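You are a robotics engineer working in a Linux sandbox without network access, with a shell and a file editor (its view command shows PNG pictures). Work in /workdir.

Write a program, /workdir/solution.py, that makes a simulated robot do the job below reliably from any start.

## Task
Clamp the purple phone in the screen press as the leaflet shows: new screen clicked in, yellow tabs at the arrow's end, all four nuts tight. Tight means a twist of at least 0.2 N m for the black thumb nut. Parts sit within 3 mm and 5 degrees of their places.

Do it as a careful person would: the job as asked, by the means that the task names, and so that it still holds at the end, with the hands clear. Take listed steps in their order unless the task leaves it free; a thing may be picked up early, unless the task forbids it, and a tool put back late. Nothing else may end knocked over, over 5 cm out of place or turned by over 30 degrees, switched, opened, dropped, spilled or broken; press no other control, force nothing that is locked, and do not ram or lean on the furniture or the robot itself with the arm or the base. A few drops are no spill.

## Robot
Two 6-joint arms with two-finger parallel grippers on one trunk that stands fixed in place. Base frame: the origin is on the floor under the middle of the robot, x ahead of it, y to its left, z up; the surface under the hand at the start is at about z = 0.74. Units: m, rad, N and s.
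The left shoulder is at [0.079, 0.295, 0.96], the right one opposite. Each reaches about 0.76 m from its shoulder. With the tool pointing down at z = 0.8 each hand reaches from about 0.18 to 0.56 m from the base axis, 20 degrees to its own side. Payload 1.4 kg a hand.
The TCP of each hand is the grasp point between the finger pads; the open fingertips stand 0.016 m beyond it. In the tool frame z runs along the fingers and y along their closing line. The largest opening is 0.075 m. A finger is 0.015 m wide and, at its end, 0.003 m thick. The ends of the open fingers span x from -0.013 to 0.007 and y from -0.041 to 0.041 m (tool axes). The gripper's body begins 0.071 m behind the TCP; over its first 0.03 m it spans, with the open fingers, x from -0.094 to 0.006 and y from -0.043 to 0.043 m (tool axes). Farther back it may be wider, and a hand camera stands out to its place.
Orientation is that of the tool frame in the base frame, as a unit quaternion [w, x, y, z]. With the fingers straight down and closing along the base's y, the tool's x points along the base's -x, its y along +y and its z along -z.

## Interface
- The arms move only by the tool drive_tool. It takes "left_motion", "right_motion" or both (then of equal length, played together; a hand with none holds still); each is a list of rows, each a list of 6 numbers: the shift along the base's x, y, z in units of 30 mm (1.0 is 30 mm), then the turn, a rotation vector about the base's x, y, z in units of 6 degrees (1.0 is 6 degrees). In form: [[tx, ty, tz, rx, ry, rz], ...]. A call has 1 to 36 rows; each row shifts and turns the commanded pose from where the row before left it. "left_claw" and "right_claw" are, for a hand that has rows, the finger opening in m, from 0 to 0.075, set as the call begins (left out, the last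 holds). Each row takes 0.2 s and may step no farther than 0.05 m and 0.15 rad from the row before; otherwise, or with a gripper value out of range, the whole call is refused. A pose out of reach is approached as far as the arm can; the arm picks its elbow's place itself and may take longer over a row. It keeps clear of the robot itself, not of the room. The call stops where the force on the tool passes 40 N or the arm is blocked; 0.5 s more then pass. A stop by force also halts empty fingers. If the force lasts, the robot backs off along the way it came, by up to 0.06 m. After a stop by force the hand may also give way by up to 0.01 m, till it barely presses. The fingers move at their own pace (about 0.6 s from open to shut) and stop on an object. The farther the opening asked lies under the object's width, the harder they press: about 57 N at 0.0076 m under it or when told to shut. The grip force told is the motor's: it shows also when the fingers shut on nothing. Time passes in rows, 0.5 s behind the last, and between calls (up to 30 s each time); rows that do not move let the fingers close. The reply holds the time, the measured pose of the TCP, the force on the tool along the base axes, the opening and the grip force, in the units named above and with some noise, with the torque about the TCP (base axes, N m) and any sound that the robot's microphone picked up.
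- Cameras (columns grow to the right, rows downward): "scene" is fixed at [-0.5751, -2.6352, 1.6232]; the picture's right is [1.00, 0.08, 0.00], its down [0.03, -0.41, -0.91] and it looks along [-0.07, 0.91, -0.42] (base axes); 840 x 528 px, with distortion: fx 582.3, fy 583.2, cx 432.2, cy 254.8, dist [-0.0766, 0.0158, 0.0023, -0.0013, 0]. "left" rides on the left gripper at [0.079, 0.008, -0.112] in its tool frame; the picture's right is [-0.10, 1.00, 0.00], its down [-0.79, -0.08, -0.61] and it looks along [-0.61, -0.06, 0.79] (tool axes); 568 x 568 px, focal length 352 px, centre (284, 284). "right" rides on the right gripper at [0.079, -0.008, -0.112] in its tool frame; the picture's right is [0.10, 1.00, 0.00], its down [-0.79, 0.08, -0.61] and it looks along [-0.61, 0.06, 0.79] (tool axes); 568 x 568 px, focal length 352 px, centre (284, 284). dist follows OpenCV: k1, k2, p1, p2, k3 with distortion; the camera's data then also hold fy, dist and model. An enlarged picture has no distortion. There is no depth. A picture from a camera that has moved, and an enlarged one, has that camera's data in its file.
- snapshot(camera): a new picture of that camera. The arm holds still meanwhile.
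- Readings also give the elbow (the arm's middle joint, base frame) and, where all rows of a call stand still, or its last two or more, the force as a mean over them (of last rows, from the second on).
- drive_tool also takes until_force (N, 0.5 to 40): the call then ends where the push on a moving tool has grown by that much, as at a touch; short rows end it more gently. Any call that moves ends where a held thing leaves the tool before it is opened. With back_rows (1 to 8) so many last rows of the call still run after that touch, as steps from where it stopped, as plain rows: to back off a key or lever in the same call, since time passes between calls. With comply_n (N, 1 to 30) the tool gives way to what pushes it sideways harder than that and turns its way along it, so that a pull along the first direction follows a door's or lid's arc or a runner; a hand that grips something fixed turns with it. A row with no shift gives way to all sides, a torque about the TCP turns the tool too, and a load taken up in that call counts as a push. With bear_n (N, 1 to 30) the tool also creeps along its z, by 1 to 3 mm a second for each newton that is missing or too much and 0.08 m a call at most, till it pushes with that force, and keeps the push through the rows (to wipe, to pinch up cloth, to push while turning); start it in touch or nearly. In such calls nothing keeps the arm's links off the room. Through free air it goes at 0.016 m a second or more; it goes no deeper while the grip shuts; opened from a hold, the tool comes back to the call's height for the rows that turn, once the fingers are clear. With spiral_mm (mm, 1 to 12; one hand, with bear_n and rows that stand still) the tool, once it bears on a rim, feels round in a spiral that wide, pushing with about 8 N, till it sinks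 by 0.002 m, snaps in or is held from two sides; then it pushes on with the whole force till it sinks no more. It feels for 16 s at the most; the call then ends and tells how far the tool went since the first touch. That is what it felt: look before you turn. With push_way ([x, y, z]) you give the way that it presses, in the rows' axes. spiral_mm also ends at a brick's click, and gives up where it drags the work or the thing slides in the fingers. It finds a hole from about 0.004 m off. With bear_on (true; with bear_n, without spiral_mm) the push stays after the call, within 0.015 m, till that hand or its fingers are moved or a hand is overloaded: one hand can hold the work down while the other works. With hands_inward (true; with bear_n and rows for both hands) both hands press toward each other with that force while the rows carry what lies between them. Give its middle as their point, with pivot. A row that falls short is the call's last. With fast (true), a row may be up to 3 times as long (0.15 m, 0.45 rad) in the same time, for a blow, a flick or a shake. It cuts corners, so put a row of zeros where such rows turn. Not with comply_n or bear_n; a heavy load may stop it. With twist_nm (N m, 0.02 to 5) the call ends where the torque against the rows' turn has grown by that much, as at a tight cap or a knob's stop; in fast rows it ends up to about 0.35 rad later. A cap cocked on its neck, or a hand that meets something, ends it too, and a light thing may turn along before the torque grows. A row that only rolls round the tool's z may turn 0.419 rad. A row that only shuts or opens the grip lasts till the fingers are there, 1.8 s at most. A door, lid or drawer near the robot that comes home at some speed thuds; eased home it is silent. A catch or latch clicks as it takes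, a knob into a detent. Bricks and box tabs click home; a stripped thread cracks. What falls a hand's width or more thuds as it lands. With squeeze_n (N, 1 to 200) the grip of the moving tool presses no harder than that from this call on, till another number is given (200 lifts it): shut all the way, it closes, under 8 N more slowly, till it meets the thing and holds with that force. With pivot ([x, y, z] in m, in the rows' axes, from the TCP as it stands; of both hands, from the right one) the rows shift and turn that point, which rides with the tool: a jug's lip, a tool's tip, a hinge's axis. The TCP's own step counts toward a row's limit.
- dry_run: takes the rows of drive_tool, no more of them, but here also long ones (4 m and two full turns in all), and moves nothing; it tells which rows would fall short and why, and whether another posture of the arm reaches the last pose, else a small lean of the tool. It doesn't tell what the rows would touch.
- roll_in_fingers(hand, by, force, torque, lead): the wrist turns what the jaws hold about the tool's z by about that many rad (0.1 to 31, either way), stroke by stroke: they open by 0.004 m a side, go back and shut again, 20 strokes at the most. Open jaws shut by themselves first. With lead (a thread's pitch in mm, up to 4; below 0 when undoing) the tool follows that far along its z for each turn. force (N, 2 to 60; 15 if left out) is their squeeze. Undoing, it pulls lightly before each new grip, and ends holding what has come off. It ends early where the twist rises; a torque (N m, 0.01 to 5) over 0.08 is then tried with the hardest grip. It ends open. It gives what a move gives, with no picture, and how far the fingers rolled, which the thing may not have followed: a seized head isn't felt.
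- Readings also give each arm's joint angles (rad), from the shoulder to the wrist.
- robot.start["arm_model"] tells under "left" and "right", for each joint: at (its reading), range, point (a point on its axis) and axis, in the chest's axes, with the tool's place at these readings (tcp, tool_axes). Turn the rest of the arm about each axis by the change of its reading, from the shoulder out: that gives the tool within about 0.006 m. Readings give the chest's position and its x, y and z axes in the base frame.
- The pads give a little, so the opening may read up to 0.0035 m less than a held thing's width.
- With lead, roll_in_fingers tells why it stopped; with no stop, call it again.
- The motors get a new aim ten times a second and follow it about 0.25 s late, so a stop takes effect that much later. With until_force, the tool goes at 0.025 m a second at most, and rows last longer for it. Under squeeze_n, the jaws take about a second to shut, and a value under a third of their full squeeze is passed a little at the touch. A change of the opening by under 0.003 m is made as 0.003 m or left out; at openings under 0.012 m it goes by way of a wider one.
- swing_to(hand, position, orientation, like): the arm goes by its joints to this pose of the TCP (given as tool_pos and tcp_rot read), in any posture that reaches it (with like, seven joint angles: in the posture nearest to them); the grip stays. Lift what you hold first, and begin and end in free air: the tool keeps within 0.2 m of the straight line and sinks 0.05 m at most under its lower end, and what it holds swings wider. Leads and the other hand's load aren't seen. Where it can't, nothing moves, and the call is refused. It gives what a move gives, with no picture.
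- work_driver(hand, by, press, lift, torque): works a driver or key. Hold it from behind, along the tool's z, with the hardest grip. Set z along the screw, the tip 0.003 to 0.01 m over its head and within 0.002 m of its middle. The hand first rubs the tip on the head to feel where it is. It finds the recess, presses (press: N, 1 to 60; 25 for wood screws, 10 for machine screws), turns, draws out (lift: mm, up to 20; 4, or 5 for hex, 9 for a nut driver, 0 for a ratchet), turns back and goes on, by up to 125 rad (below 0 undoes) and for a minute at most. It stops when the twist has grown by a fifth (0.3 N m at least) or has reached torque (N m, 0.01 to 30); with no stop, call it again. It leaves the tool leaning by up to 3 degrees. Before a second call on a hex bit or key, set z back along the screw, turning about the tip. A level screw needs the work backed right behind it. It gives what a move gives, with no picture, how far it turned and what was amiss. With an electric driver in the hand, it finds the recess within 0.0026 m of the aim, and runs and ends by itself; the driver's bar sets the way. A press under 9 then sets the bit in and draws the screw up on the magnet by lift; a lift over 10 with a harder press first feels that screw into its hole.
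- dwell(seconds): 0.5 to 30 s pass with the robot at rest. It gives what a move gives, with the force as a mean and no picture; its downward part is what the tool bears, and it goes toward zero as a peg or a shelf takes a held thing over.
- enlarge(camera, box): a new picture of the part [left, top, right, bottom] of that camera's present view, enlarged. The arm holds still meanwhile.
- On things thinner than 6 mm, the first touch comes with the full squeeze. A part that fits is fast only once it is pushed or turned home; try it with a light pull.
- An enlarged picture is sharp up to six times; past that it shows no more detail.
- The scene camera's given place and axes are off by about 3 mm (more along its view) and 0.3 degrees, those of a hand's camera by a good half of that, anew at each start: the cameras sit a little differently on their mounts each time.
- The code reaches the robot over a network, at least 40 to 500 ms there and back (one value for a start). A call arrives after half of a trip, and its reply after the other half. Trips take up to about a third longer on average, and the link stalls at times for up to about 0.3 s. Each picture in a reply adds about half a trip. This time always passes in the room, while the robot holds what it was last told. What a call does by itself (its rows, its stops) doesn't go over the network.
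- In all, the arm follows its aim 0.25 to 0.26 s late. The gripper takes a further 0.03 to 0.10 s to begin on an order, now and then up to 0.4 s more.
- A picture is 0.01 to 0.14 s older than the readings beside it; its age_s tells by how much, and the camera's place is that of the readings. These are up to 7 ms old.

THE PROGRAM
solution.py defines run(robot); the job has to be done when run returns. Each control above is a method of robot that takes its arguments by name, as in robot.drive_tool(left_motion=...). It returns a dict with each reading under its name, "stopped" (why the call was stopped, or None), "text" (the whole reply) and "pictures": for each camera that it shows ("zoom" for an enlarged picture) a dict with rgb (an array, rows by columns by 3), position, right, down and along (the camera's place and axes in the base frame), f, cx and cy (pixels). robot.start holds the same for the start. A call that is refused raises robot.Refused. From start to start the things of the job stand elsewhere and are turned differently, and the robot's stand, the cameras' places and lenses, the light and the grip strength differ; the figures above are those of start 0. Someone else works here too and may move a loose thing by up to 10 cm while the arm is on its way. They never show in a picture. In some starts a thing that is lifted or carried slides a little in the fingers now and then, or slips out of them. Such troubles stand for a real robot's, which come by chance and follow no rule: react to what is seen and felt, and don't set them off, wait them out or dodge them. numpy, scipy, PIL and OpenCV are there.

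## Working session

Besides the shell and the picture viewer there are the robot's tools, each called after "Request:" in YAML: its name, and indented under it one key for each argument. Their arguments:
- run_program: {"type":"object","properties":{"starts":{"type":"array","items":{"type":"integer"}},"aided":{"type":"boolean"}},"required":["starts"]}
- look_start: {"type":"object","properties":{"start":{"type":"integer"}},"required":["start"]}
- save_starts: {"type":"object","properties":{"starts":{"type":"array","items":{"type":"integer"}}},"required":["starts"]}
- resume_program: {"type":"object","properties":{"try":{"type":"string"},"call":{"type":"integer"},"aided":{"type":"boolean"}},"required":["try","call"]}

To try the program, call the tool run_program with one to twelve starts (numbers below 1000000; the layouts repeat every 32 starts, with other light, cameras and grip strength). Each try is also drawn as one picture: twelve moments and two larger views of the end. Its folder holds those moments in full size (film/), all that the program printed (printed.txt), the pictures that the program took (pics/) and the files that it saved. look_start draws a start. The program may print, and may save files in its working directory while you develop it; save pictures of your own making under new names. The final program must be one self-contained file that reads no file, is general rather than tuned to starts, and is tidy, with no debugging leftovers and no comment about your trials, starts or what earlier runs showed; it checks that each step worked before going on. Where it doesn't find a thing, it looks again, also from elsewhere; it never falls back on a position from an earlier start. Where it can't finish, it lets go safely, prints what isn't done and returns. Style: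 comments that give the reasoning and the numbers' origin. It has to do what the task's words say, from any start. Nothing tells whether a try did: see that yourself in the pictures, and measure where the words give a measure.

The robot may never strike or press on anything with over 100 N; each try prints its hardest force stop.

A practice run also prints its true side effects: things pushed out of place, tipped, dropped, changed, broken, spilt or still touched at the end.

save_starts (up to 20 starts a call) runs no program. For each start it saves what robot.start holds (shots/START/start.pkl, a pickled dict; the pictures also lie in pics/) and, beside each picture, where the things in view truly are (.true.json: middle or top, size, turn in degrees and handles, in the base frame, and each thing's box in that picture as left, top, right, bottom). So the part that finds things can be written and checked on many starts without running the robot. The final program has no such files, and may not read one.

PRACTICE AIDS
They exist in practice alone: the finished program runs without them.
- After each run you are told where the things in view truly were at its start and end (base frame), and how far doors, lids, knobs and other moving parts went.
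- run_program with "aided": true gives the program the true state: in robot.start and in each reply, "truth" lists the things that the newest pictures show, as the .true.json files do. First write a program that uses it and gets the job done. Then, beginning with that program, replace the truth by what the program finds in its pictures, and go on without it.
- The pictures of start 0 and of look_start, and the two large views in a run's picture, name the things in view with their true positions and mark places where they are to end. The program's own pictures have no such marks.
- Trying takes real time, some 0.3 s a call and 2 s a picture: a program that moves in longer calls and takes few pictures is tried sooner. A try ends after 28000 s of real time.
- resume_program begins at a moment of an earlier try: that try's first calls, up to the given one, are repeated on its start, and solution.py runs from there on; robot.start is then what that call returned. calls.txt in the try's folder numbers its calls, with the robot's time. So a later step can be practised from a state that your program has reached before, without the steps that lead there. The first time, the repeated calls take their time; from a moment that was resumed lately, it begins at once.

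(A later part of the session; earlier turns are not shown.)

```bash
cd /workdir; cat dev/src/70_hands.py
```

```text
# ---------------------------------------------------------------- looking, taking and putting down

PARKED = {hand: shift(0.27, 0.43 * side, 0.98) @ pointing(0.4 * side, 0.1) for hand, side in SIDE.items()}
# Points that the survey looks at: depth behind the table's near edge, y, and a turn of the hand in degrees.
# The right hand begins where it sees the base, which ties its errors to those of the left one.
SURVEY = {"left": [(0.15, 0.47, -10), (0.27, 0.44, 0), (0.24, 0.26, 0), (0.22, 0.10, 15), (0.11, 0.15, 0), (0.13, 0.32, 30)],
          "right": [(0.22, 0.10, -10), (0.28, -0.05, -15), (0.26, -0.21, 0), (0.12, -0.24, 0), (0.11, -0.02, -20),
                    (0.19, -0.10, 25)]}
COUNTS = {"base": 1, "stop": 2, "phone": 1, "screen": 1, "pad": 1, "plate": 1, "bar": 2, "nut": 4}
# How far a thing may lie from where it was gripped (tool axes), and from where it was let go.
HOLD_SIGMA = np.r_[np.array([2.5, 0.7, 1.5]) * MM, np.array([0.7, 3, 0.7]) * DEG]
SLIP_SIGMA = np.r_[np.array([8, 0.5, 6]) * MM, np.array([0.5, 12, 0.5]) * DEG]
LET_GO = np.r_[np.array([2.5, 2.5, 2.0]) * MM, np.array([2, 2, 3]) * DEG]
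CREEP = np.r_[np.array([0.3, 0.3, 0.02]) * MM, np.array([0.01, 0.01, 0.15]) * DEG]
# How a thing is brought to a place: the heights over it at which it is lined up (just above pins, stops or
# studs), how closely if it can be and at worst, the height under which it is home, the height under which it
# is at least guided, and the pushes that are tried: a force (N) with a wiggle, or with the robot's own
# spiral search of that width.
Entry = namedtuple("Entry", "heights within worst home guided pushes")
WIGGLES = [(3, 0), (4, 0)]
OVER_PINS = WIGGLES + [(5, 4), (4, 0), (6, 0)]
ONTO_MAT = Entry([0.012], 3 * MM, 0.02, 0.006, 0.009, WIGGLES)


def misfit(body, pose):
    """How far the body's corners are, at most, beside and above their places at this pose."""
    if body.kind == "nut":
        points = np.array([[0, 0, 0], [0, 0, 0.006]])
    else:
        points = np.vstack([piece.points for piece in body.pieces])
    error = apply(body.pose, points) - apply(pose, points)
    return np.hypot(error[:, 0], error[:, 1]).max(), error[:, 2].max()


class Workshop:
    """Both arms and the map: finds things, and carries them from one pose to another."""

    def __init__(self, robot):
        self.robot, self.world, self.free = robot, World(), FreeSpace()
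        self.arms = {hand: Arm(robot, hand, self.world) for hand in SIDE}
        self.parked = set()
        self.taken_at = None   # where the thing now carried lay before
        self.failed = []       # tool poses at which a carry went wrong
        self.edge = np.mean([near_edge(arm.view_of(robot.start["pictures"][hand])) for hand, arm in self.arms.items()])

    # -- moving about

    def obstacles(self, without=None):
        """All solids on the map. The leaflet leans back from at least 25 mm behind the farthest thing before it."""
        bodies = [body for body in self.world.bodies if body is not without]
        out = [solid for body in bodies for solid in solids(body.pieces, body.pose)]
        for base in self.world.of_kind("base"):
            before = [solid[3][0] for body in self.world.bodies for solid in solids(body.pieces, body.pose)
                      if abs(body.pose[1, 3] - base.pose[1, 3]) < 0.3]
            out += solids(SHAPES["leaflet"], shift(max(before) + 0.025, base.pose[1, 3], TABLE))
        return out

    def use(self, hand):
        """Hand the table to one arm; the other waits aside."""
        for other, arm in self.arms.items():
            if other != hand and other not in self.parked:
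                self.travel(arm, PARKED[other])
                self.parked.add(other)
        self.parked.discard(hand)
        return self.arms.get(hand)

    def lifted_clear(self, arm, pose, obstacles, opening):
        """How far a pose has to be raised for the hand and its load to pass 18 mm clear of everything."""
        for height in np.arange(0, 0.2, 0.008):
            moving = solids(hand_shape(opening), raised(pose, height))
            if arm.held:
                moving += solids(arm.held.pieces, raised(pose, height) @ arm.in_hand)
            if (min(solid[2][2] for solid in moving) > TABLE + 0.035 and gap(moving, obstacles, 0.018) >= 0.018
                    and stand_gap(raised(pose, height)) > -0.004):
                break
        return height

    def travel(self, arm, pose, opening=None):
        """Up, across by the joints (which keeps them in range) and down. A load is carried low, so that
        it comes to no harm if it slips."""
        obstacles, start = self.obstacles(arm.held), arm.truly(arm.aim)
        width = round(max(arm.width, opening or 0), 3)
        first, last = arm.joints_for(start), arm.joints_for(pose)
        count = int(max(np.max(np.abs(last - first) / [0.06, 0.06, 0.08, 0.11, 0.11, 0.11]), 2)) + 1
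        path = [arm.truly(forward(arm.hand, first + (last - first) * k / count)) for k in range(count + 1)]
        floor = np.array([step[2, 3] + self.lifted_clear(arm, step, obstacles, width) for step in path])
        # The arm lags and cuts corners, so each height also holds for the steps beside it.
        floor = np.max([floor, np.r_[floor[1:], floor[-1]], np.r_[floor[0], floor[:-1]]], axis=0)
        path = [arm.within_reach(raised(step, z - step[2, 3])) for step, z in zip(path, floor)]
        if path[0][2, 3] > start[2, 3] + 0.012:
            arm.require(arm.glide(path[0], 0.015))
        aims = [arm.aim_for(step) for step in path[1:]]
        arm.require(arm.drive(aims, opening))
        if norm(between(path[-1], pose)) > 0.002:
            arm.require(arm.glide(pose, 0.012))

    def viewpoint(self, arm, point, distance=0.24, turn=0.0):
        """A pose from which the point shows in the clear part of the picture, above the fingers."""
        heading = np.arctan2(*(point - swivel_axis(arm.hand))[1::-1]) + turn
        eye = arm.mount @ shift(0, -0.3 * distance, 0.95 * distance)
        tried = [shift(*point) @ pointing(heading, pitch * DEG) @ shift(*-eye[:3, 3])
                 for pitch in (0, 5, -5, 10, -10, 15, 20, 25, 30)]
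        return next((pose for pose in tried if arm.room_at(pose) > 0.06), max(tried, key=arm.room_at))

    def nearer(self, point):
        return self.use(min(SIDE, key=lambda hand: norm(point - swivel_axis(hand))))

    # -- the survey

    def calibrate_mount(self, arm):
        """The fingertips are where the tool frame says, so their picture tells where the camera sits."""
        steps = []
        for opening, radius in ((0.03, 0.035), (OPEN, 0.055)):
            arm.grip(opening, rows=4)
            view = arm.look(apply(arm.tool, [0, 0, 0.005]), radius)
            fingers = Body("fingers", view.tool, view.fingers)
            fit(view, [fingers], spread(np.full(3, 2 * MM), np.full(3, 0.1 * DEG), FIXED), reaches=(16, 10, 5, 3))
            if fingers.merit > 0:
                steps.append(between(np.eye(4), inv(fingers.pose) @ view.tool))
        if steps:
            arm.mount = moved(np.eye(4), np.mean(steps, axis=0)) @ arm.mount
        return len(steps) == 2

    def survey_pictures(self, jitter=0.0):
        """Pictures of the whole table, each with the arm's reply at the time."""
        shots = []
        for hand, postures in SURVEY.items():
            arm = self.use(hand)
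            for depth, y, turn in postures:
                point = np.array([self.edge + depth + jitter / 20, y, TABLE])
                self.travel(arm, self.viewpoint(arm, point, 0.35, turn * DEG + jitter), OPEN)
                view = arm.look()
                shots.append((arm, arm.reply, view))
                if not arm.calibrated and light_behind_fingers(view):
                    arm.calibrated = self.calibrate_mount(arm)
            if not arm.calibrated:
                arm.calibrated = self.calibrate_mount(arm)
        return shots

    def replay(self, shots):
        """Go through stored pictures as if the arms stood there again."""
        for arm, reply, view in shots:
            present, arm.reply = arm.reply, reply
            self.world.forget(arm, 0.0)
            view.tool, view.mount = arm.tool, arm.mount
            yield arm, view
            arm.reply = present
            self.world.forget(arm, 0.0)

    def map_things(self, shots):
        """Enter all things. Where there are too many of a kind, those seen most often are kept."""
        sightings = {}
        for groups in ((SINGLE, ("bar", "stop")), (("plate",), ("nut",))):
            for arm, view in self.replay(shots):
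                self.free.add(view)
                for kinds in groups:
                    for body in register_nuts(self.world, view) if "nut" in kinds else register(self.world, arm, view, kinds):
                        sightings[body] = sightings.get(body, 0) + body.support
        for kind, count in COUNTS.items():
            for rank, body in enumerate(sorted(self.world.of_kind(kind), key=lambda body: -sightings.get(body, 0))):
                if rank >= count or body not in sightings:
                    self.world.bodies.remove(body)

    def missing(self):
        return [kind for kind, count in COUNTS.items() if len(self.world.of_kind(kind)) < count]

    def survey(self):
        shots = self.survey_pictures()
        # A first pass takes out the degrees by which the arms are off; the map is made in a second.
        for arm, view in self.replay(shots):
            register(self.world, arm, view, SINGLE)
        self.world.bodies.clear()
        for arm in self.arms.values():
            self.world.enter(arm, ERROR_SIGMA)
        self.map_things(shots)
        self.search(shots)

    def search(self, shots):
        """Look for missing things in these pictures, and then all over the table, each time from other places."""
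        for jitter in (None, 0.35, -0.35, 0.7):
            if jitter and self.missing():
                shots = self.survey_pictures(jitter)
            views = [(view, self.world.tool_covariance(arm)) for arm, view in self.replay(shots)]
            for kind in self.missing():
                while kind in self.missing() and relocate(self.world, views, kind):
                    pass
        if self.missing():
            raise Trouble("cannot find: " + ", ".join(self.missing()))

    def pictures_round(self, point):
        arm, shots = self.nearer(point), []
        for turn, aside in ((0.5, (0.04, 0.03, 0)), (0, (0, 0, 0)), (-0.5, (-0.02, -0.03, 0))):
            self.travel(arm, self.viewpoint(arm, np.r_[point[:2], TABLE] + aside, 0.32, turn), OPEN)
            view = arm.look()
            shots.append((arm, arm.reply, view))
        return shots

    def find_again(self, body):
        """A thing was moved or has slipped out: look round its last place, and then all over the table."""
        shots = self.pictures_round(body.pose[:3, 3])
        if self.world.riders(body):
            return self.follow_base(body, shots)
        self.world.bodies.remove(body)
        self.search(shots)

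    def follow_base(self, base, shots):
        """The base is found again, with all that is on it, by its stops: its red bed may be covered."""
        group = [base] + self.world.riders(base)
        poses = [body.pose for body in group]
        stops = [body for body in group if body.kind == "stop"]
        for arm, view in self.replay(shots):
            tried = detect(view, "stop", self.world.tool_covariance(arm), work_area(view), astray=True)
            for seen, stop in product(tried, stops):
                old = poses[group.index(stop)]
                move = levelled(seen.pose, PLATE_TOP) @ inv(levelled(old, PLATE_TOP))
                if abs(yaw_of(move)) < 60 * DEG:
                    for body, pose in zip(group, poses):
                        body.pose = move @ pose
                    self.world.blur(base, LYING / 5)
                    if base in self.world.observe(arm, view, [base] + stops, (16, 10, 5, 2.5)):
                        return
        raise Trouble("cannot find the press")

    # -- single pictures

    def check_hold(self, arm, view):
        """Measure how the held thing lies in the fingers. Edges of things close by mislead the fit, so
        once there is a measure, it stands until another fits clearly better."""
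        body, axes = arm.held, np.kron(np.eye(2), view.tool[:3, :3])
        tried, pads = [], solids(hand_shape(round(arm.width / 2, 3))[:1], view.tool)
        for sigma, reaches, bonus in ((FIXED, (2.5,), 0.1 if arm.hold_seen else -0.05),
                                      (HOLD_SIGMA, (8, 4, 2.5), 0), (SLIP_SIGMA, (30, 16, 8, 4, 2.5), -0.05)):
            covariance = spread(sigma, FIXED)
            covariance[:6, :6] = axes @ covariance[:6, :6] @ axes.T
            body.pose = view.tool @ arm.in_hand
            fit(view, [body], covariance, self.world.bodies, np.array(reaches) * max(1, view.f / 600))
            between_pads = gap(pads, solids(body.pieces, body.pose), 0.002) < 0.001
            tried.append((body.merit + bonus - (not between_pads), body.support, body.pose))
            if tried[-1][0] > 0.42:
                break
        _, body.support, body.pose = max(tried, key=lambda item: item[0])
        if body.support > 0.55:
            arm.in_hand, arm.hold_seen = inv(view.tool) @ body.pose, True
        body.pose = view.tool @ arm.in_hand
        return body.support > 0.45

    def catch_up(self, arm, view, body):
        """Edges close by would hold a fit that is some millimetres off, so a wide search is tried against it."""
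        start, tool = body.pose, view.tool
        merits = []
        for doubt, reaches in ((2 * MM, (6, 2.5)), (10 * MM, (28, 14, 7, 2.5))):
            covariance = spread([doubt, doubt, 0.1 * MM, 1e-3, 1e-3, 10 * doubt], FIXED)
            covariance[6:, 6:] += self.world.tool_covariance(arm)
            fit(view, [body], covariance, self.world.bodies, reaches)
            merits.append(body.merit)
            seen, body.pose, view.tool = tool @ inv(view.tool) @ body.pose, start, tool
            if merits[0] > 0.35:
                return
        if merits[1] > max(merits[0] + 0.08, 0.1):
            self.world.move(body, flat(*seen[:2, 3], 0, between(start, seen)[5]) @ shift(*-start[:2, 3]))
            self.world.blur(body, CREEP * 10)

    def glance(self, arm, sought=None):
        """Take a picture and fit what lies round the hand; gives the bodies that were found."""
        view = arm.look()
        if arm.held:
            self.check_hold(arm, view)
        if sought and sought.kind != "nut":
            self.catch_up(arm, view, sought)
        bodies = [body for body in self.world.bodies if body is not arm.held and (body.on or body.kind != "nut")
                  and norm((body.pose - view.tool)[:2, 3]) < (0.03 if body.kind == "nut" else 0.25)]
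        for body in bodies:
            if body.kind != "nut":
                self.world.blur(body, CREEP / 2 if body.on else CREEP)
        return self.world.observe(arm, view, bodies)

    def sight_nut(self, arm, nut):
        """See in an enlarged picture how a nut lies."""
        centre = apply(nut.pose, [0, 0, 0.01])
        ground = max(TABLE + REST_TOP / 2 * MM, (nut.pose - grounded("nut", nut.pose))[2, 3])
        view = arm.look(centre, 0.04)
        scene = [body for body in self.world.bodies if body is not nut]
        best = adjust_nut(view, nut.pose, scene, 4 if tipped("nut", nut.pose) else 1)
        for place, patch in dark_spots(view, ground):
            if best.merit < 0.42 and norm((place - centre)[:2]) < 0.025:
                best = max(best, fit_nut(view, patch, scene, ground), key=lambda body: body.merit)
        nut.samples = best.samples
        if best.merit < 0:
            return False
        # The nut is round, so its frame is kept turned as it was.
        change = between(best.pose, nut.pose)[3:] @ best.pose[:3, 2]
        nut.pose, nut.support = best.pose @ rot_z(change), best.support
        return True

    def sight(self, arm, body, doubt):
        """Find a body where the map has it, give or take doubt (m)."""
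        self.world.blur(body, np.r_[doubt, doubt, 0, 0, 0, doubt * 15])
        found = self.glance(arm, body)
        return self.sight_nut(arm, body) if body.kind == "nut" else body in found

    # -- taking and putting down

    def take(self, arm, body, grasp):
        """Pick a body up. False, with nothing moved, if it doesn't lie as planned or the hand can't get there."""
        planned, opening = body.pose, grasp.before
        top = max(solid[3][2] for solid in solids(body.pieces, body.pose))
        above = top + 0.006 - apply(planned @ grasp.approach, [0, 0, FINGERTIP * MM])[2]
        self.travel(arm, arm.within_reach(raised(planned @ grasp.approach, above + 0.035)), opening)
        for doubt, height, within in ((0.004, above, 1.5 * MM), (0.001, 0.0, 0.9 * MM)):
            # From just above it, a strongly pitched hand sees a flat top too slantwise to measure it.
            if not self.sight(arm, body, doubt) and (height or body.samples >= 12):
                raise Lost(body)
            change = between(planned, body.pose)
            if norm(change[:3]) > 0.012 or norm(change[3:]) > 12 * DEG:
                return False
            goal = raised(body.pose @ grasp.approach, height)
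            arm.settle(goal, within)
            if norm(between(goal, arm.tool)[:3]) > 0.007:
                self.failed.append(goal)
                arm.lift_off()
                return False
        arm.grip(0.0, GRIPS[body.kind][0], rows=1)
        if abs(arm.width - grasp.width + 0.001) > 0.004:
            self.let_go(arm, opening)
            raise Lost(body)
        # The jaws have centred the thing and turned it square to themselves.
        lying = inv(arm.tool) @ body.pose
        arm.held, arm.hold_seen, arm.hold_width = body, False, arm.width
        arm.in_hand = shift(*(lying - inv(grasp.approach))[:3, 3] * [1, 0, 1]) @ inv(grasp.pose)
        self.taken_at = arm.tool @ arm.in_hand
        arm.glide(raised(arm.truly(arm.aim), 0.02), 0.005)
        self.glance(arm)
        return True

    def let_go(self, arm, opening, lift=0.03):
        body, arm.held = arm.held, None
        arm.grip(opening, rows=3)
        arm.lift_off(lift)
        if body:
            self.world.enter(body, LET_GO)

    def align(self, arm, goal, entry, anchor):
        """Bring the held thing to goal(), going by pictures of it and of what lies under it.
        At the end of the arm's reach, 2 degrees of lean gain 8 mm, and the parts' play allows that."""
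        def wanted():
            return arm.within_reach(goal(), 2 * DEG, arm.in_hand)

        for _ in range(6):
            if arm.room_at(wanted() @ inv(arm.in_hand)) < -0.02 or not arm.settle(wanted() @ inv(arm.in_hand)):
                return False
            self.glance(arm, anchor)
            off = misfit(arm.held, wanted())[0]
            if off < entry.within:
                break
        return off < entry.worst

    def hover(self, arm, pose, anchor):
        """Bring the held thing over a pose, and make sure that the body it is to go on is still there."""
        for height in (0.015, 0.035, 0.06):
            self.travel(arm, arm.within_reach(raised(pose @ inv(arm.in_hand), height)))
            if anchor in self.glance(arm, anchor) or anchor is None:
                return
        raise Lost(anchor)

    def line_up(self, arm, target, entry, anchor):
        """Go down through the heights over target(). A thing that is let fall into its place stays higher by
        as much as the fingertips reach under it."""
        def goal():
            under = -apply(inv(arm.in_hand), hand_shape(OPEN)[0].points)[:, 2].min()
            return raised(target(), height + (0.0 if entry.pushes else max(0.0, under)))

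        body = arm.held
        body.pieces = SHAPES[body.kind]
        self.hover(arm, raised(target(), entry.heights[0]), anchor)
        for height in entry.heights:
            if not self.align(arm, goal, entry, anchor):
                return False
            if body.kind == "screen":
                body.pieces = INLAID_SCREEN
        return True

    def push_home(self, arm, target, entry, anchor, doubt):
        """Lower the held thing by feel till it shows at its place, or is at least guided there."""
        body = arm.held
        for force, spiral in entry.pushes:
            # The spiral's 8 N bend the wrist of a pitched hand by many degrees.
            if spiral and tilt_of(arm.tool) > 155 * DEG:
                arm.bear_down([arm.aim] * 3, force, spiral_mm=spiral)
            else:
                arm.bear_down(arm.shaken([arm.aim] * 9, 2.5 if spiral else 1.5), force)
            self.glance(arm, anchor)
            if misfit(body, target())[1] < entry.home + doubt:
                return True
        if misfit(body, target())[1] < entry.guided + doubt:
            return True
        arm.lift_off()
        return False

    def put(self, arm, target, entry, anchor=None):
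        """Bring the held thing to target(). Its height in the fingers is known to 2 mm or so only,
        which later tries allow for."""
        return any(self.line_up(arm, target, entry, anchor)
                   and (not entry.pushes or self.push_home(arm, target, entry, anchor, doubt))
                   for doubt in (0.0, 1 * MM, 2 * MM))
```

```bash
cd /workdir; cat dev/src/80_job.py
```

```text
# ---------------------------------------------------------------- the job

SCREEN_SEAT = 5.5   # over the phone's underside once it has clicked in; it lies 1 mm higher before
PAD_SEAT = BED_TOP + SCREEN_SEAT + 3
PLATE_SEAT, BAR_SEAT, NUT_SEAT = PAD_SEAT + 8, PAD_SEAT + 18, PAD_SEAT + 28
THREAD_START = 64.0   # a nut slides down its stud this far, and then sinks by the M6 pitch with each turn
PITCH = 1 * MM


def both_ways(x, z, yaw=0.0):
    return [flat(x * MM, 0, z * MM, yaw + turn) for turn in (0, np.pi)]


# For each kind: its seats in the base's frame, each with the poses that fill it.
SEATS = {"stop": [[flat(-s * (PIN_X + STOP_HOLE_X) * MM, 0, PLATE_TOP * MM, (s < 0) * np.pi)] for s in (1, -1)],
         "phone": [[shift(z=BED_TOP * MM)]],
         "screen": [[shift(z=(BED_TOP + SCREEN_SEAT) * MM)]],
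         "pad": [both_ways(0, PAD_SEAT)],
         "plate": [both_ways(0, PLATE_SEAT)],
         "bar": [both_ways(s * STUD_X, BAR_SEAT, np.pi / 2) for s in (1, -1)],
         "nut": [[flat(i * STUD_X * MM, j * STUD_Y * MM, THREAD_START * MM, turn * DEG) for turn in range(0, 360, 15)]
                 for i, j in QUADRANTS]}
# The stops' bevels take up about 3 mm. A bar can hang on a ledge of the studs, 6 mm over its seat. The screen
# has 1.2 mm of play and is let fall with the fingertips 1.8 mm over the phone's lips.
ENTRIES = {"stop": Entry([0.015], 0.9 * MM, 3 * MM, 0.004, 0.006, OVER_PINS),
           "phone": Entry([0.023], 1.2 * MM, 3 * MM, 0.007, 0.010, WIGGLES),
           "screen": Entry([0.017, 0.0043], 0.7 * MM, 1.2 * MM, 0.0, 0.0, []),
           "pad": Entry([0.015], 1.2 * MM, 2.5 * MM, 0.005, 0.007, WIGGLES),
           "plate": Entry([0.008], 0.9 * MM, 2 * MM, 0.003, 0.0045, WIGGLES),
           "bar": Entry([0.024], 0.9 * MM, 3 * MM, 0.003, 0.012, OVER_PINS),
           "nut": Entry([0.009], 0.8 * MM, 2.5 * MM, 0.003, 0.0038, OVER_PINS)}
SEATED = np.r_[np.array([1.2, 1.2, 0.3]) * MM, np.array([0.2, 0.2, 1.0]) * DEG]
JAMMED = np.r_[np.array([1.2, 1.2, 2.0]) * MM, np.array([1.2, 1.2, 1.0]) * DEG]
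ON_STUD = np.r_[np.array([0.25, 0.25, 1.0]) * MM, np.array([1.0, 1.0, 0.01]) * DEG]
RUN_DOWN = -0.3 * MM  # a nut's height as seen, about 1 mm before it bears: the black rim shows it a little low
SNUG, TIGHT = 0.09, 0.4   # N m; twice the twist asked for, since it eases off once the nut stands still


class Job(Workshop):
    """The leaflet's steps."""

    @property
    def base(self):
        return self.world.of_kind("base")[0]

    def loose(self, kind):
        bodies = [body for body in self.world.of_kind(kind) if not body.on]
        return sorted(bodies, key=lambda body: norm((body.pose - self.base.pose)[:2, 3]))

    def planner(self, body):
        return Planner(self.arms.values(), body.kind, self.obstacles(body), self.failed)

    def spots(self, body, attitude=np.eye(4)):
        return self.free.spots(body.kind, [other for other in self.world.bodies if other is not body], attitude)

    def back_off(self):
        """Free the working hand, unless it carries something, and lift it."""
        for hand, arm in self.arms.items():
            if hand not in self.parked and not arm.held:
                self.let_go(arm, min(OPEN, max(arm.width, arm.hold_width) + 0.01))

    def persist(self, step, tries, what):
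        """Repeat a step till it reports success; what gets lost on the way is looked for."""
        cause = ""
        for _ in range(tries):
            try:
                if step():
                    return
            except Trouble as trouble:
                cause = f" ({trouble})"
                self.back_off()
                if isinstance(trouble, Lost):
                    self.find_again(trouble.body)
        raise Trouble(what + cause)

    # -- carrying parts

    def carry(self, way, body, target, entry, anchor=None):
        """Take a thing and leave it at target(). If it can't be brought there, it goes back where it was."""
        arm, arrived = self.use(way.arm.hand), False
        if not self.take(arm, body, way.grasp):
            return False
        try:
            arrived = self.put(arm, target, entry, anchor)
        except Lost as lost:
            # A thing that slips out right over its place may have fallen into it.
            arrived = lost.body is body and misfit(body, target())[0] < 0.004
            if not arrived:
                raise
        finally:
            if arm.held and not arrived:
                self.failed.append(target() @ way.grasp.pose)
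                self.put_back(arm)
        if arrived:
            self.let_go(arm, way.grasp.after, 0.04)
        return arrived

    def put_back(self, arm):
        arm.lift_off()
        self.put(arm, lambda: self.taken_at, ONTO_MAT)
        self.let_go(arm, min(OPEN, arm.width + PUT_SPARE))

    def set_down(self, way, body):
        """Carry a thing to a place on the mat."""
        if self.carry(way, body, lambda: way.target, ONTO_MAT):
            body.pose = levelled(body.pose, 0) if tilt_of(way.target) < 30 * DEG else way.target
            self.world.enter(body, SEATED * [3, 3, 1, 1, 1, 3])

    def sits(self, arm, body, seat):
        """Whether the thing just let go shows on its seat; if so, it rides on the base from now on.
        The screen's tab may be hidden; its proof is the click."""
        left, body.pose = body.pose, self.base.pose @ seat
        for other in self.world.riders(self.base):
            self.world.blur(other, CREEP * 2)
        self.world.enter(body, {"nut": ON_STUD, "screen": SEATED}.get(body.kind, JAMMED), self.base)
        found = body in self.glance(arm, self.base) or body.kind == "screen"
        if found and max(misfit(body, self.base.pose @ seat)) < 0.0035:
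            if body.kind != "nut":
                seen = inv(self.base.pose) @ body.pose
                body.pose = self.base.pose @ flat(*seen[:2, 3], seat[2, 3], yaw_of(seen))
                self.world.enter(body, SEATED, self.base)
            return True
        body.pose, body.pieces = left, SHAPES[body.kind]
        self.world.enter(body, LET_GO)
        return False

    def stand_up(self, body):
        """One carry that leaves a tipped nut or stop upright, or else on its side and facing so that the next
        one can. Let go with up to 20 degrees of lean it rights itself: it would tip over only past 35."""
        if body.kind == "nut":
            body.pose = body.pose @ rot_z(np.arctan2(-body.pose[2, 1], -body.pose[2, 0]))
        side = -DEG * np.sign(body.pose[2, 0])
        upright = sorted(((cost + lean / 8, pose) for lean in (0, 10, 20)
                          for cost, pose in self.spots(body, rot_y(lean * side))[:400]), key=lambda spot: spot[0])
        planner = self.planner(body)
        way = planner.direct(body.pose, upright, 0.015)
        if not way.arm:
            way = planner.relayed(body.pose, self.spots(body, rot_y(90 * side)), upright[:300], 0.015)
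        if not way.arm:
            raise Trouble(f"a {body.kind} cannot be stood up")
        self.set_down(way, body)

    def touch(self, arm, body, on_body, opening):
        """Bring the fingertips to 2 mm over a pose given in the body's frame."""
        self.travel(arm, arm.within_reach(raised(body.pose @ on_body, 0.04)), max(opening, 0.03))
        if not self.sight(arm, body.on or body, 0.001):
            raise Lost(body.on or body)
        arm.grip(opening, 10, rows=1)
        arm.settle(raised(body.pose @ on_body, 0.002))

    def swivel(self, body):
        """A far part that lies square to the arm can't be gripped, since the hand can't lean sideways over it.
        The shut fingers hook behind one end and draw it round by 22 degrees. It turns about the other of its
        rails (35 mm from its middle), which brings its corner to 4 mm from the next part."""
        planner, best = self.planner(body), Way()
        _, half, top = body.pieces[0].points.max(0)
        far = np.sign(body.pose[0, 1])
        for end in (1, -1):
            turn = shift(-end * 0.035) @ rot_z(-end * far * 22 * DEG) @ shift(end * 0.035)
            taking = min(planner.taking(arm, grasp, body.pose @ turn) for arm in self.arms.values()
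                         for grasp in side_grasps(body.kind) if grasp.cost < 9)
            edge = np.array([end * 0.05, far * half, 0.0])
            pull = shift(*(apply(turn, edge) - edge - [0, far * 0.006, 0]))
            for arm, yaw, pitch in product(self.arms.values(), range(-30, 31, 10), np.arange(0, 46, 5) * DEG):
                behind = 0.005 + top * np.tan(pitch + 4 * DEG) + TIP_HALF_WIDTH * MM / np.cos(pitch)
                tips = (shift(*(edge + [0, far * behind, TIP_HALF_WIDTH * MM * np.sin(pitch)]))
                        @ pointing((90 * far + yaw) * DEG, pitch) @ shift(z=-FINGERTIP * MM))
                cost = (taking + pitch + abs(yaw) / 60 + planner.strain(arm, body.pose @ tips, 0.0, 0.02)
                        + planner.strain(arm, body.pose @ pull @ tips, 0.0, 0.02))
                if cost < best.cost:
                    best = Way(cost, arm, Grasp(tips, 0.0, 0), target=(turn, pull))
        if not best.arm:
            raise Trouble(f"the {body.kind} is out of reach")
        arm, (turn, pull) = self.use(best.arm.hand), best.target
        self.touch(arm, body, best.grasp.pose, 0.0)
        arm.drive(arm.shaken(arm.line(body.pose @ pull @ best.grasp.pose, 0.002), 0.5))
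        body.pose = body.pose @ turn
        self.world.blur(body, CREEP * 10)
        arm.glide(moved(arm.truly(arm.aim), np.r_[body.pose[:3, 1] * far * 0.008, 0, 0, 0]), 0.004)
        arm.lift_off()
        self.travel(arm, self.viewpoint(arm, body.pose[:3, 3], 0.2), OPEN)
        if not self.sight(arm, body, 0.004):
            raise Lost(body)

    def bring(self, body, poses):
        """One carry towards a seat: onto it (true if it then sits), or to the mat for another grip or arm."""
        if tipped(body.kind, body.pose):
            self.stand_up(body)
            return False
        for pose in poses:
            # It may have fallen into its place.
            if max(misfit(body, self.base.pose @ pose)) < 0.004:
                arm = self.nearer(body.pose[:3, 3])
                self.travel(arm, self.viewpoint(arm, body.pose[:3, 3], 0.2), OPEN)
                if self.sits(arm, body, pose):
                    return True
                break
        entry, under, offset, drop = ENTRIES[body.kind], self.base, np.eye(4), 0.0
        if body.kind == "screen":
            under, offset, drop = self.world.of_kind("phone")[0], shift(z=-BED_TOP * MM), entry.heights[-1] + 0.004
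        planner, targets = self.planner(body), [(0.0, raised(under.pose @ offset @ pose, drop)) for pose in poses]
        lift = entry.heights[0] - drop
        way = planner.direct(body.pose, targets, lift)
        relay = planner.relayed(body.pose, self.spots(body), targets, lift, way.cost - 2) if way.cost > 4 else Way()
        if relay.arm:
            self.set_down(relay, body)
        elif way.arm:
            return (self.carry(way, body, lambda: under.pose @ offset @ poses[way.index], entry, self.base)
                    and self.sits(way.arm, body, poses[way.index]))
        elif body.kind in ("phone", "screen", "pad", "plate") and planner.endings(body.pose, targets, lift):
            self.swivel(body)
        else:
            raise Trouble(f"the {body.kind} or its place is out of reach")
        return False

    def seat_cost(self, pose):
        """What the farthest stop or bar would cost to put in, were the base at this pose."""
        obstacles, costs = self.obstacles(self.base) + solids(self.base.pieces, pose), []
        for kind in ("stop", "bar"):
            targets = max(([(0.0, pose @ seat) for seat in poses] for poses in SEATS[kind]), key=lambda t: t[0][1][0, 3])
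            endings = Planner(self.arms.values(), kind, obstacles).endings(pose, targets, ENTRIES[kind].heights[0], 1)
            costs.append(endings[0][0] if endings else 20)
        return max(costs)

    def better_place(self, home, pins):
        """A pose of the base, within 44 mm and 25 degrees of home, that brings its far seats within reach.
        Drawn sideways by its pins, it turns about a point 55 mm beyond its middle, as a flat weight does."""
        base, obstacles = self.base, self.obstacles(self.base)
        least, best = self.seat_cost(base.pose) - 1, None
        for back, turn in product((0, 15, 25, 35, 40) if least > 6 else (), range(-24, 25, 6)):
            pivot = pins @ shift((PIN_X + 55) * MM)
            pose = pivot @ shift(-back * MM) @ rot_z(turn * DEG) @ inv(pivot) @ base.pose
            change = between(home, pose)
            if (norm(change[:2]) < 0.044 and abs(change[5]) < 25 * DEG
                    and gap(solids(base.pieces, pose), obstacles, 0.003) >= 0.003):
                cost = self.seat_cost(pose) + abs(turn) / 30
                if cost < least:
                    least, best = cost, pose
        return best

    def draw_base(self, home):
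        """Where the far seats are all but out of reach, take the base by its two near pins and draw it nearer.
        True if there is nothing (more) to gain."""
        base, planner, best = self.base, self.planner(self.base), Way()
        pins = rot_z(np.pi * (base.pose[0, 0] < 0)) @ shift(-PIN_X * MM, 0, (PLATE_TOP + 3) * MM)
        goal = self.better_place(home, base.pose @ pins)
        for arm, pitch in product(self.arms.values() if goal is not None else (), np.arange(-20, 41, 10) * DEG):
            tips = pins @ pointing(0, pitch) @ shift(z=-FINGERTIP * MM)
            cost = abs(pitch) + sum(planner.strain(arm, pose @ tips, 0.06, 0.02) for pose in (base.pose, goal))
            if cost < best.cost:
                best = Way(cost, arm, Grasp(tips, 0.045, 0))
        if not best.arm:
            return True
        arm = self.use(best.arm.hand)
        self.touch(arm, base, raised(best.grasp.pose, -0.002), best.grasp.before)
        arm.grip(0.0, 57, rows=1)
        if abs(arm.width - best.grasp.width) > 0.004:
            raise Trouble("the fingers missed the pins")
        # The arm's spring takes up about 28 mm before the base slides, at 17 N, so the readings lead the way.
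        in_hand, aim = inv(arm.tool) @ base.pose, arm.truly(arm.aim)
        for _ in range(30):
            error = between(arm.tool, goal @ inv(in_hand)) * [1, 1, 0, 0, 0, 1]
            if norm(error[:2]) < 0.003:
                break
            aim = moved(aim, error * min(1, 0.004 / norm(error[:2])))
            arm.require(arm.glide(aim, 0.002))
        arm.drive([arm.reading])
        base.pose = levelled(arm.tool @ in_hand, 0)
        self.let_go(arm, best.grasp.before, 0.06)
        if not self.sight(arm, base, 0.005):
            raise Lost(base)
        return False

    def place_base(self):
        home = self.base.pose
        self.persist(lambda: self.draw_base(home), 4, "the base would not come within reach")

    def install(self, kind):
        """Fill the seats of a kind, the far ones first: later a part in front would be in the hand's way."""
        for poses in sorted(SEATS[kind], key=lambda poses: -(self.base.pose @ poses[0])[0, 3]):
            self.persist(lambda: self.bring(self.loose(kind)[0], poses), 10, f"the {kind} would not go onto its place")

    def press_on(self, body):
        """Press on the middle of a part in the press, harder each time, till the screen snaps in.
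        A screen that lies on one of the phone's lips is rubbed round in circles till it drops between them."""
        planner, top = self.planner(body), body.pieces[0].points[:, 2].max() + 0.003
        options = [(abs(pitch) / 15 + planner.strain(arm, body.pose @ tips, 0.0, 0.02), arm, tips)
                   for arm, yaw, pitch in product(self.arms.values(), range(0, 360, 15), range(-20, 51, 10))
                   for tips in [shift(z=top) @ pointing(yaw * DEG, pitch * DEG) @ shift(z=-FINGERTIP * MM)]]
        cost, arm, tips = min(options, key=lambda item: item[0] - 0.5 * min(item[1].room_at(body.pose @ item[2]), 0.6))
        if not np.isfinite(cost):
            raise Trouble(f"the {body.kind} is out of reach")
        self.touch(self.use(arm.hand), body, tips, 0.0)
        for radius, push in ((0, 20), (0, 25), (3 * MM, 25), (5 * MM, 30)):
            if self.robot.clicked:
                break
            if radius and body.kind == "screen":
                arm.bear_down([shift(radius * np.cos(a), radius * np.sin(a)) @ arm.aim for a in np.arange(24) * 0.5]
                              + [arm.aim], 3)
            arm.bear_down([arm.aim] * 12, push)
        arm.lift_off()
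        return self.robot.clicked

    def click_in(self):
        self.persist(lambda: self.press_on(self.world.of_kind("screen")[0]), 3, "the screen would not click in")

    # -- turning the nuts

    def height(self, nut):
        """How far a nut is over the bar."""
        return (inv(self.base.pose) @ nut.pose)[2, 3] - NUT_SEAT * MM

    def upright(self, nut):
        """The nut's place, with the base's axes."""
        return shift(*(nut.pose - self.base.pose)[:3, 3]) @ self.base.pose

    def stroke_for(self, nut):
        stroke = best_stroke(self.arms.values(), self.upright(nut), self.obstacles(nut))
        if stroke is None:
            raise Trouble("a nut is out of reach for turning")
        return stroke

    def hand_at(self, stroke, nut, yaw):
        return self.upright(nut) @ rot_z(yaw) @ stroke.grasp.pose

    def reach_for(self, stroke, nut):
        """Bring the open jaws round a nut on its stud."""
        arm = self.use(stroke.arm.hand)
        self.travel(arm, arm.within_reach(raised(self.hand_at(stroke, nut, stroke.first), 0.035)), stroke.grasp.before)
        self.world.blur(self.base, CREEP * 5)
        if nut not in self.glance(arm, self.base):
            raise Lost(self.base)
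        arm.settle(self.hand_at(stroke, nut, stroke.first))

    def arc(self, stroke, nut, first, last, pace, push=0.0):
        yaws = np.linspace(first, last, int(abs(last - first) / pace) + 2)[1:]
        return [stroke.arm.aim_for(raised(self.hand_at(stroke, nut, yaw), -push)) for yaw in yaws]

    def turn_nut(self, stroke, nut, angle, squeeze, twist, pace):
        """One stroke clockwise, leaving the jaws shut. Gives the angle turned and whether the twist ended it."""
        arm = stroke.arm
        self.world.blur(nut, [0, 0, 0.2 * MM, 0, 0, 0])
        self.glance(arm)
        if norm(between(arm.tool, self.hand_at(stroke, nut, stroke.first))[:3]) > 1.5 * MM:
            arm.settle(self.hand_at(stroke, nut, stroke.first))
        arm.grip(0.0, squeeze, rows=1)
        if abs(arm.width - stroke.grasp.width) > 0.003:
            raise Trouble("the fingers missed a nut")
        start, last = arm.reading, max(stroke.first - angle, stroke.last)
        arm.drive(self.arc(stroke, nut, stroke.first, last, pace, 1.5 * MM), twist_nm=twist)
        turned = (-yaw_of(arm.reading @ inv(start)) + 0.5) % (2 * np.pi) - 0.5
        nut.pose = raised(nut.pose, -PITCH * turned / (2 * np.pi))
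        return turned, "torque grew" in (arm.reply["stopped"] or "")

    def swing_back(self, stroke, nut, turned):
        arm = stroke.arm
        arm.grip(stroke.grasp.before, rows=1)
        arm.drive(self.arc(stroke, nut, stroke.first - turned, stroke.first, 0.135))
        arm.settle(self.hand_at(stroke, nut, stroke.first), 1.2 * MM)

    def run_down(self, nut, stroke):
        """Turn a nut down to just over the bar. One nut drawn up alone would tip the stack."""
        self.reach_for(stroke, nut)
        total = 0.0
        while total < 10 * 2 * np.pi:
            angle = max(0.3, 2 * np.pi * (self.height(nut) - RUN_DOWN + 0.2 * MM) / PITCH)
            turned, _ = self.turn_nut(stroke, nut, angle, 20, 0.25, 0.135)
            total += max(turned, 0.5)
            if self.height(nut) < RUN_DOWN:
                break
            self.swing_back(stroke, nut, turned)
        self.let_go(stroke.arm, stroke.grasp.before)
        return self.height(nut) < RUN_DOWN

    def draw_up(self, strokes, twist, angle):
        """Turn all nuts till each takes this twist, the highest first and by no more than angle at a time:
        a load on one corner levers the screen out of the phone. Gives the most that one was turned."""
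        totals, waiting, turned_before = dict.fromkeys(strokes, 0.0), list(strokes), set()
        for _ in range(40):
            nut = max(waiting, key=self.height) if twist == SNUG else waiting[0]
            self.reach_for(strokes[nut], nut)
            turned, stopped = self.turn_nut(strokes[nut], nut, angle, 57, twist, 0.06)
            self.let_go(strokes[nut].arm, strokes[nut].grasp.before)
            totals[nut] += turned
            # The joints' friction can end a twist as it begins, so that counts only the second time.
            done = stopped and (turned > 6 * DEG or nut in turned_before)
            turned_before.add(nut)
            waiting = [other for other in waiting if other is not nut] + [nut] * (not done)
            if not waiting:
                return max(totals.values())
        raise Trouble("a nut keeps turning")

    def tighten(self):
        # In the order of QUADRANTS, which runs crosswise.
        nuts = [min(self.world.of_kind("nut"), key=lambda nut: norm((nut.pose - self.base.pose @ poses[0])[:2, 3]))
                for poses in SEATS["nut"]]
        strokes = {nut: self.stroke_for(nut) for nut in nuts}
        for nut in nuts:
            self.persist(lambda: self.run_down(nut, strokes[nut]), 3, "a nut would not run down")
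        for twist, angle in ((SNUG, 80), (0.18, 50), (0.28, 50), (TIGHT, 60)):
            self.persist(lambda: self.draw_up(strokes, twist, angle * DEG) >= 0, 3, "the nuts would not draw up")
        for _ in range(4):
            # Each nut eases its neighbours, so they are gone over till none gives more than the hand's spring.
            self.persist(lambda: self.draw_up(strokes, TIGHT, 70 * DEG) < 35 * DEG, 4, "the nuts keep giving")
            self.robot.dwell(seconds=2)
            if self.robot.clicked:
                return
            self.press_on(self.world.of_kind("plate")[0])
        raise Trouble("the screen has popped out")

    def withdraw(self):
        """Leave both hands empty and clear of the table."""
        for arm in self.arms.values():
            if arm.held:
                self.put_back(arm)
        self.back_off()
        self.use(None)


def run(robot):
    job = Job(Ears(robot))
    steps = [("finding the parts", job.survey), ("bringing the base within reach", job.place_base)]
    steps += [(f"placing the {kind}", partial(job.install, kind)) for kind in ("stop", "phone", "screen")]
    steps += [("clicking the screen in", job.click_in)]
    steps += [(f"placing the {kind}", partial(job.install, kind)) for kind in ("pad", "plate", "bar", "nut")]
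    steps += [("tightening the nuts", job.tighten)]
    try:
        while steps:
            steps[0][1]()
            steps.pop(0)
    except Trouble as trouble:
        print(f"Gave up: {trouble}. Not done: {', '.join(name for name, _ in steps)}.")
    try:
        job.withdraw()
    except Trouble as trouble:
        print(f"The hands may not be clear: {trouble}.")
```

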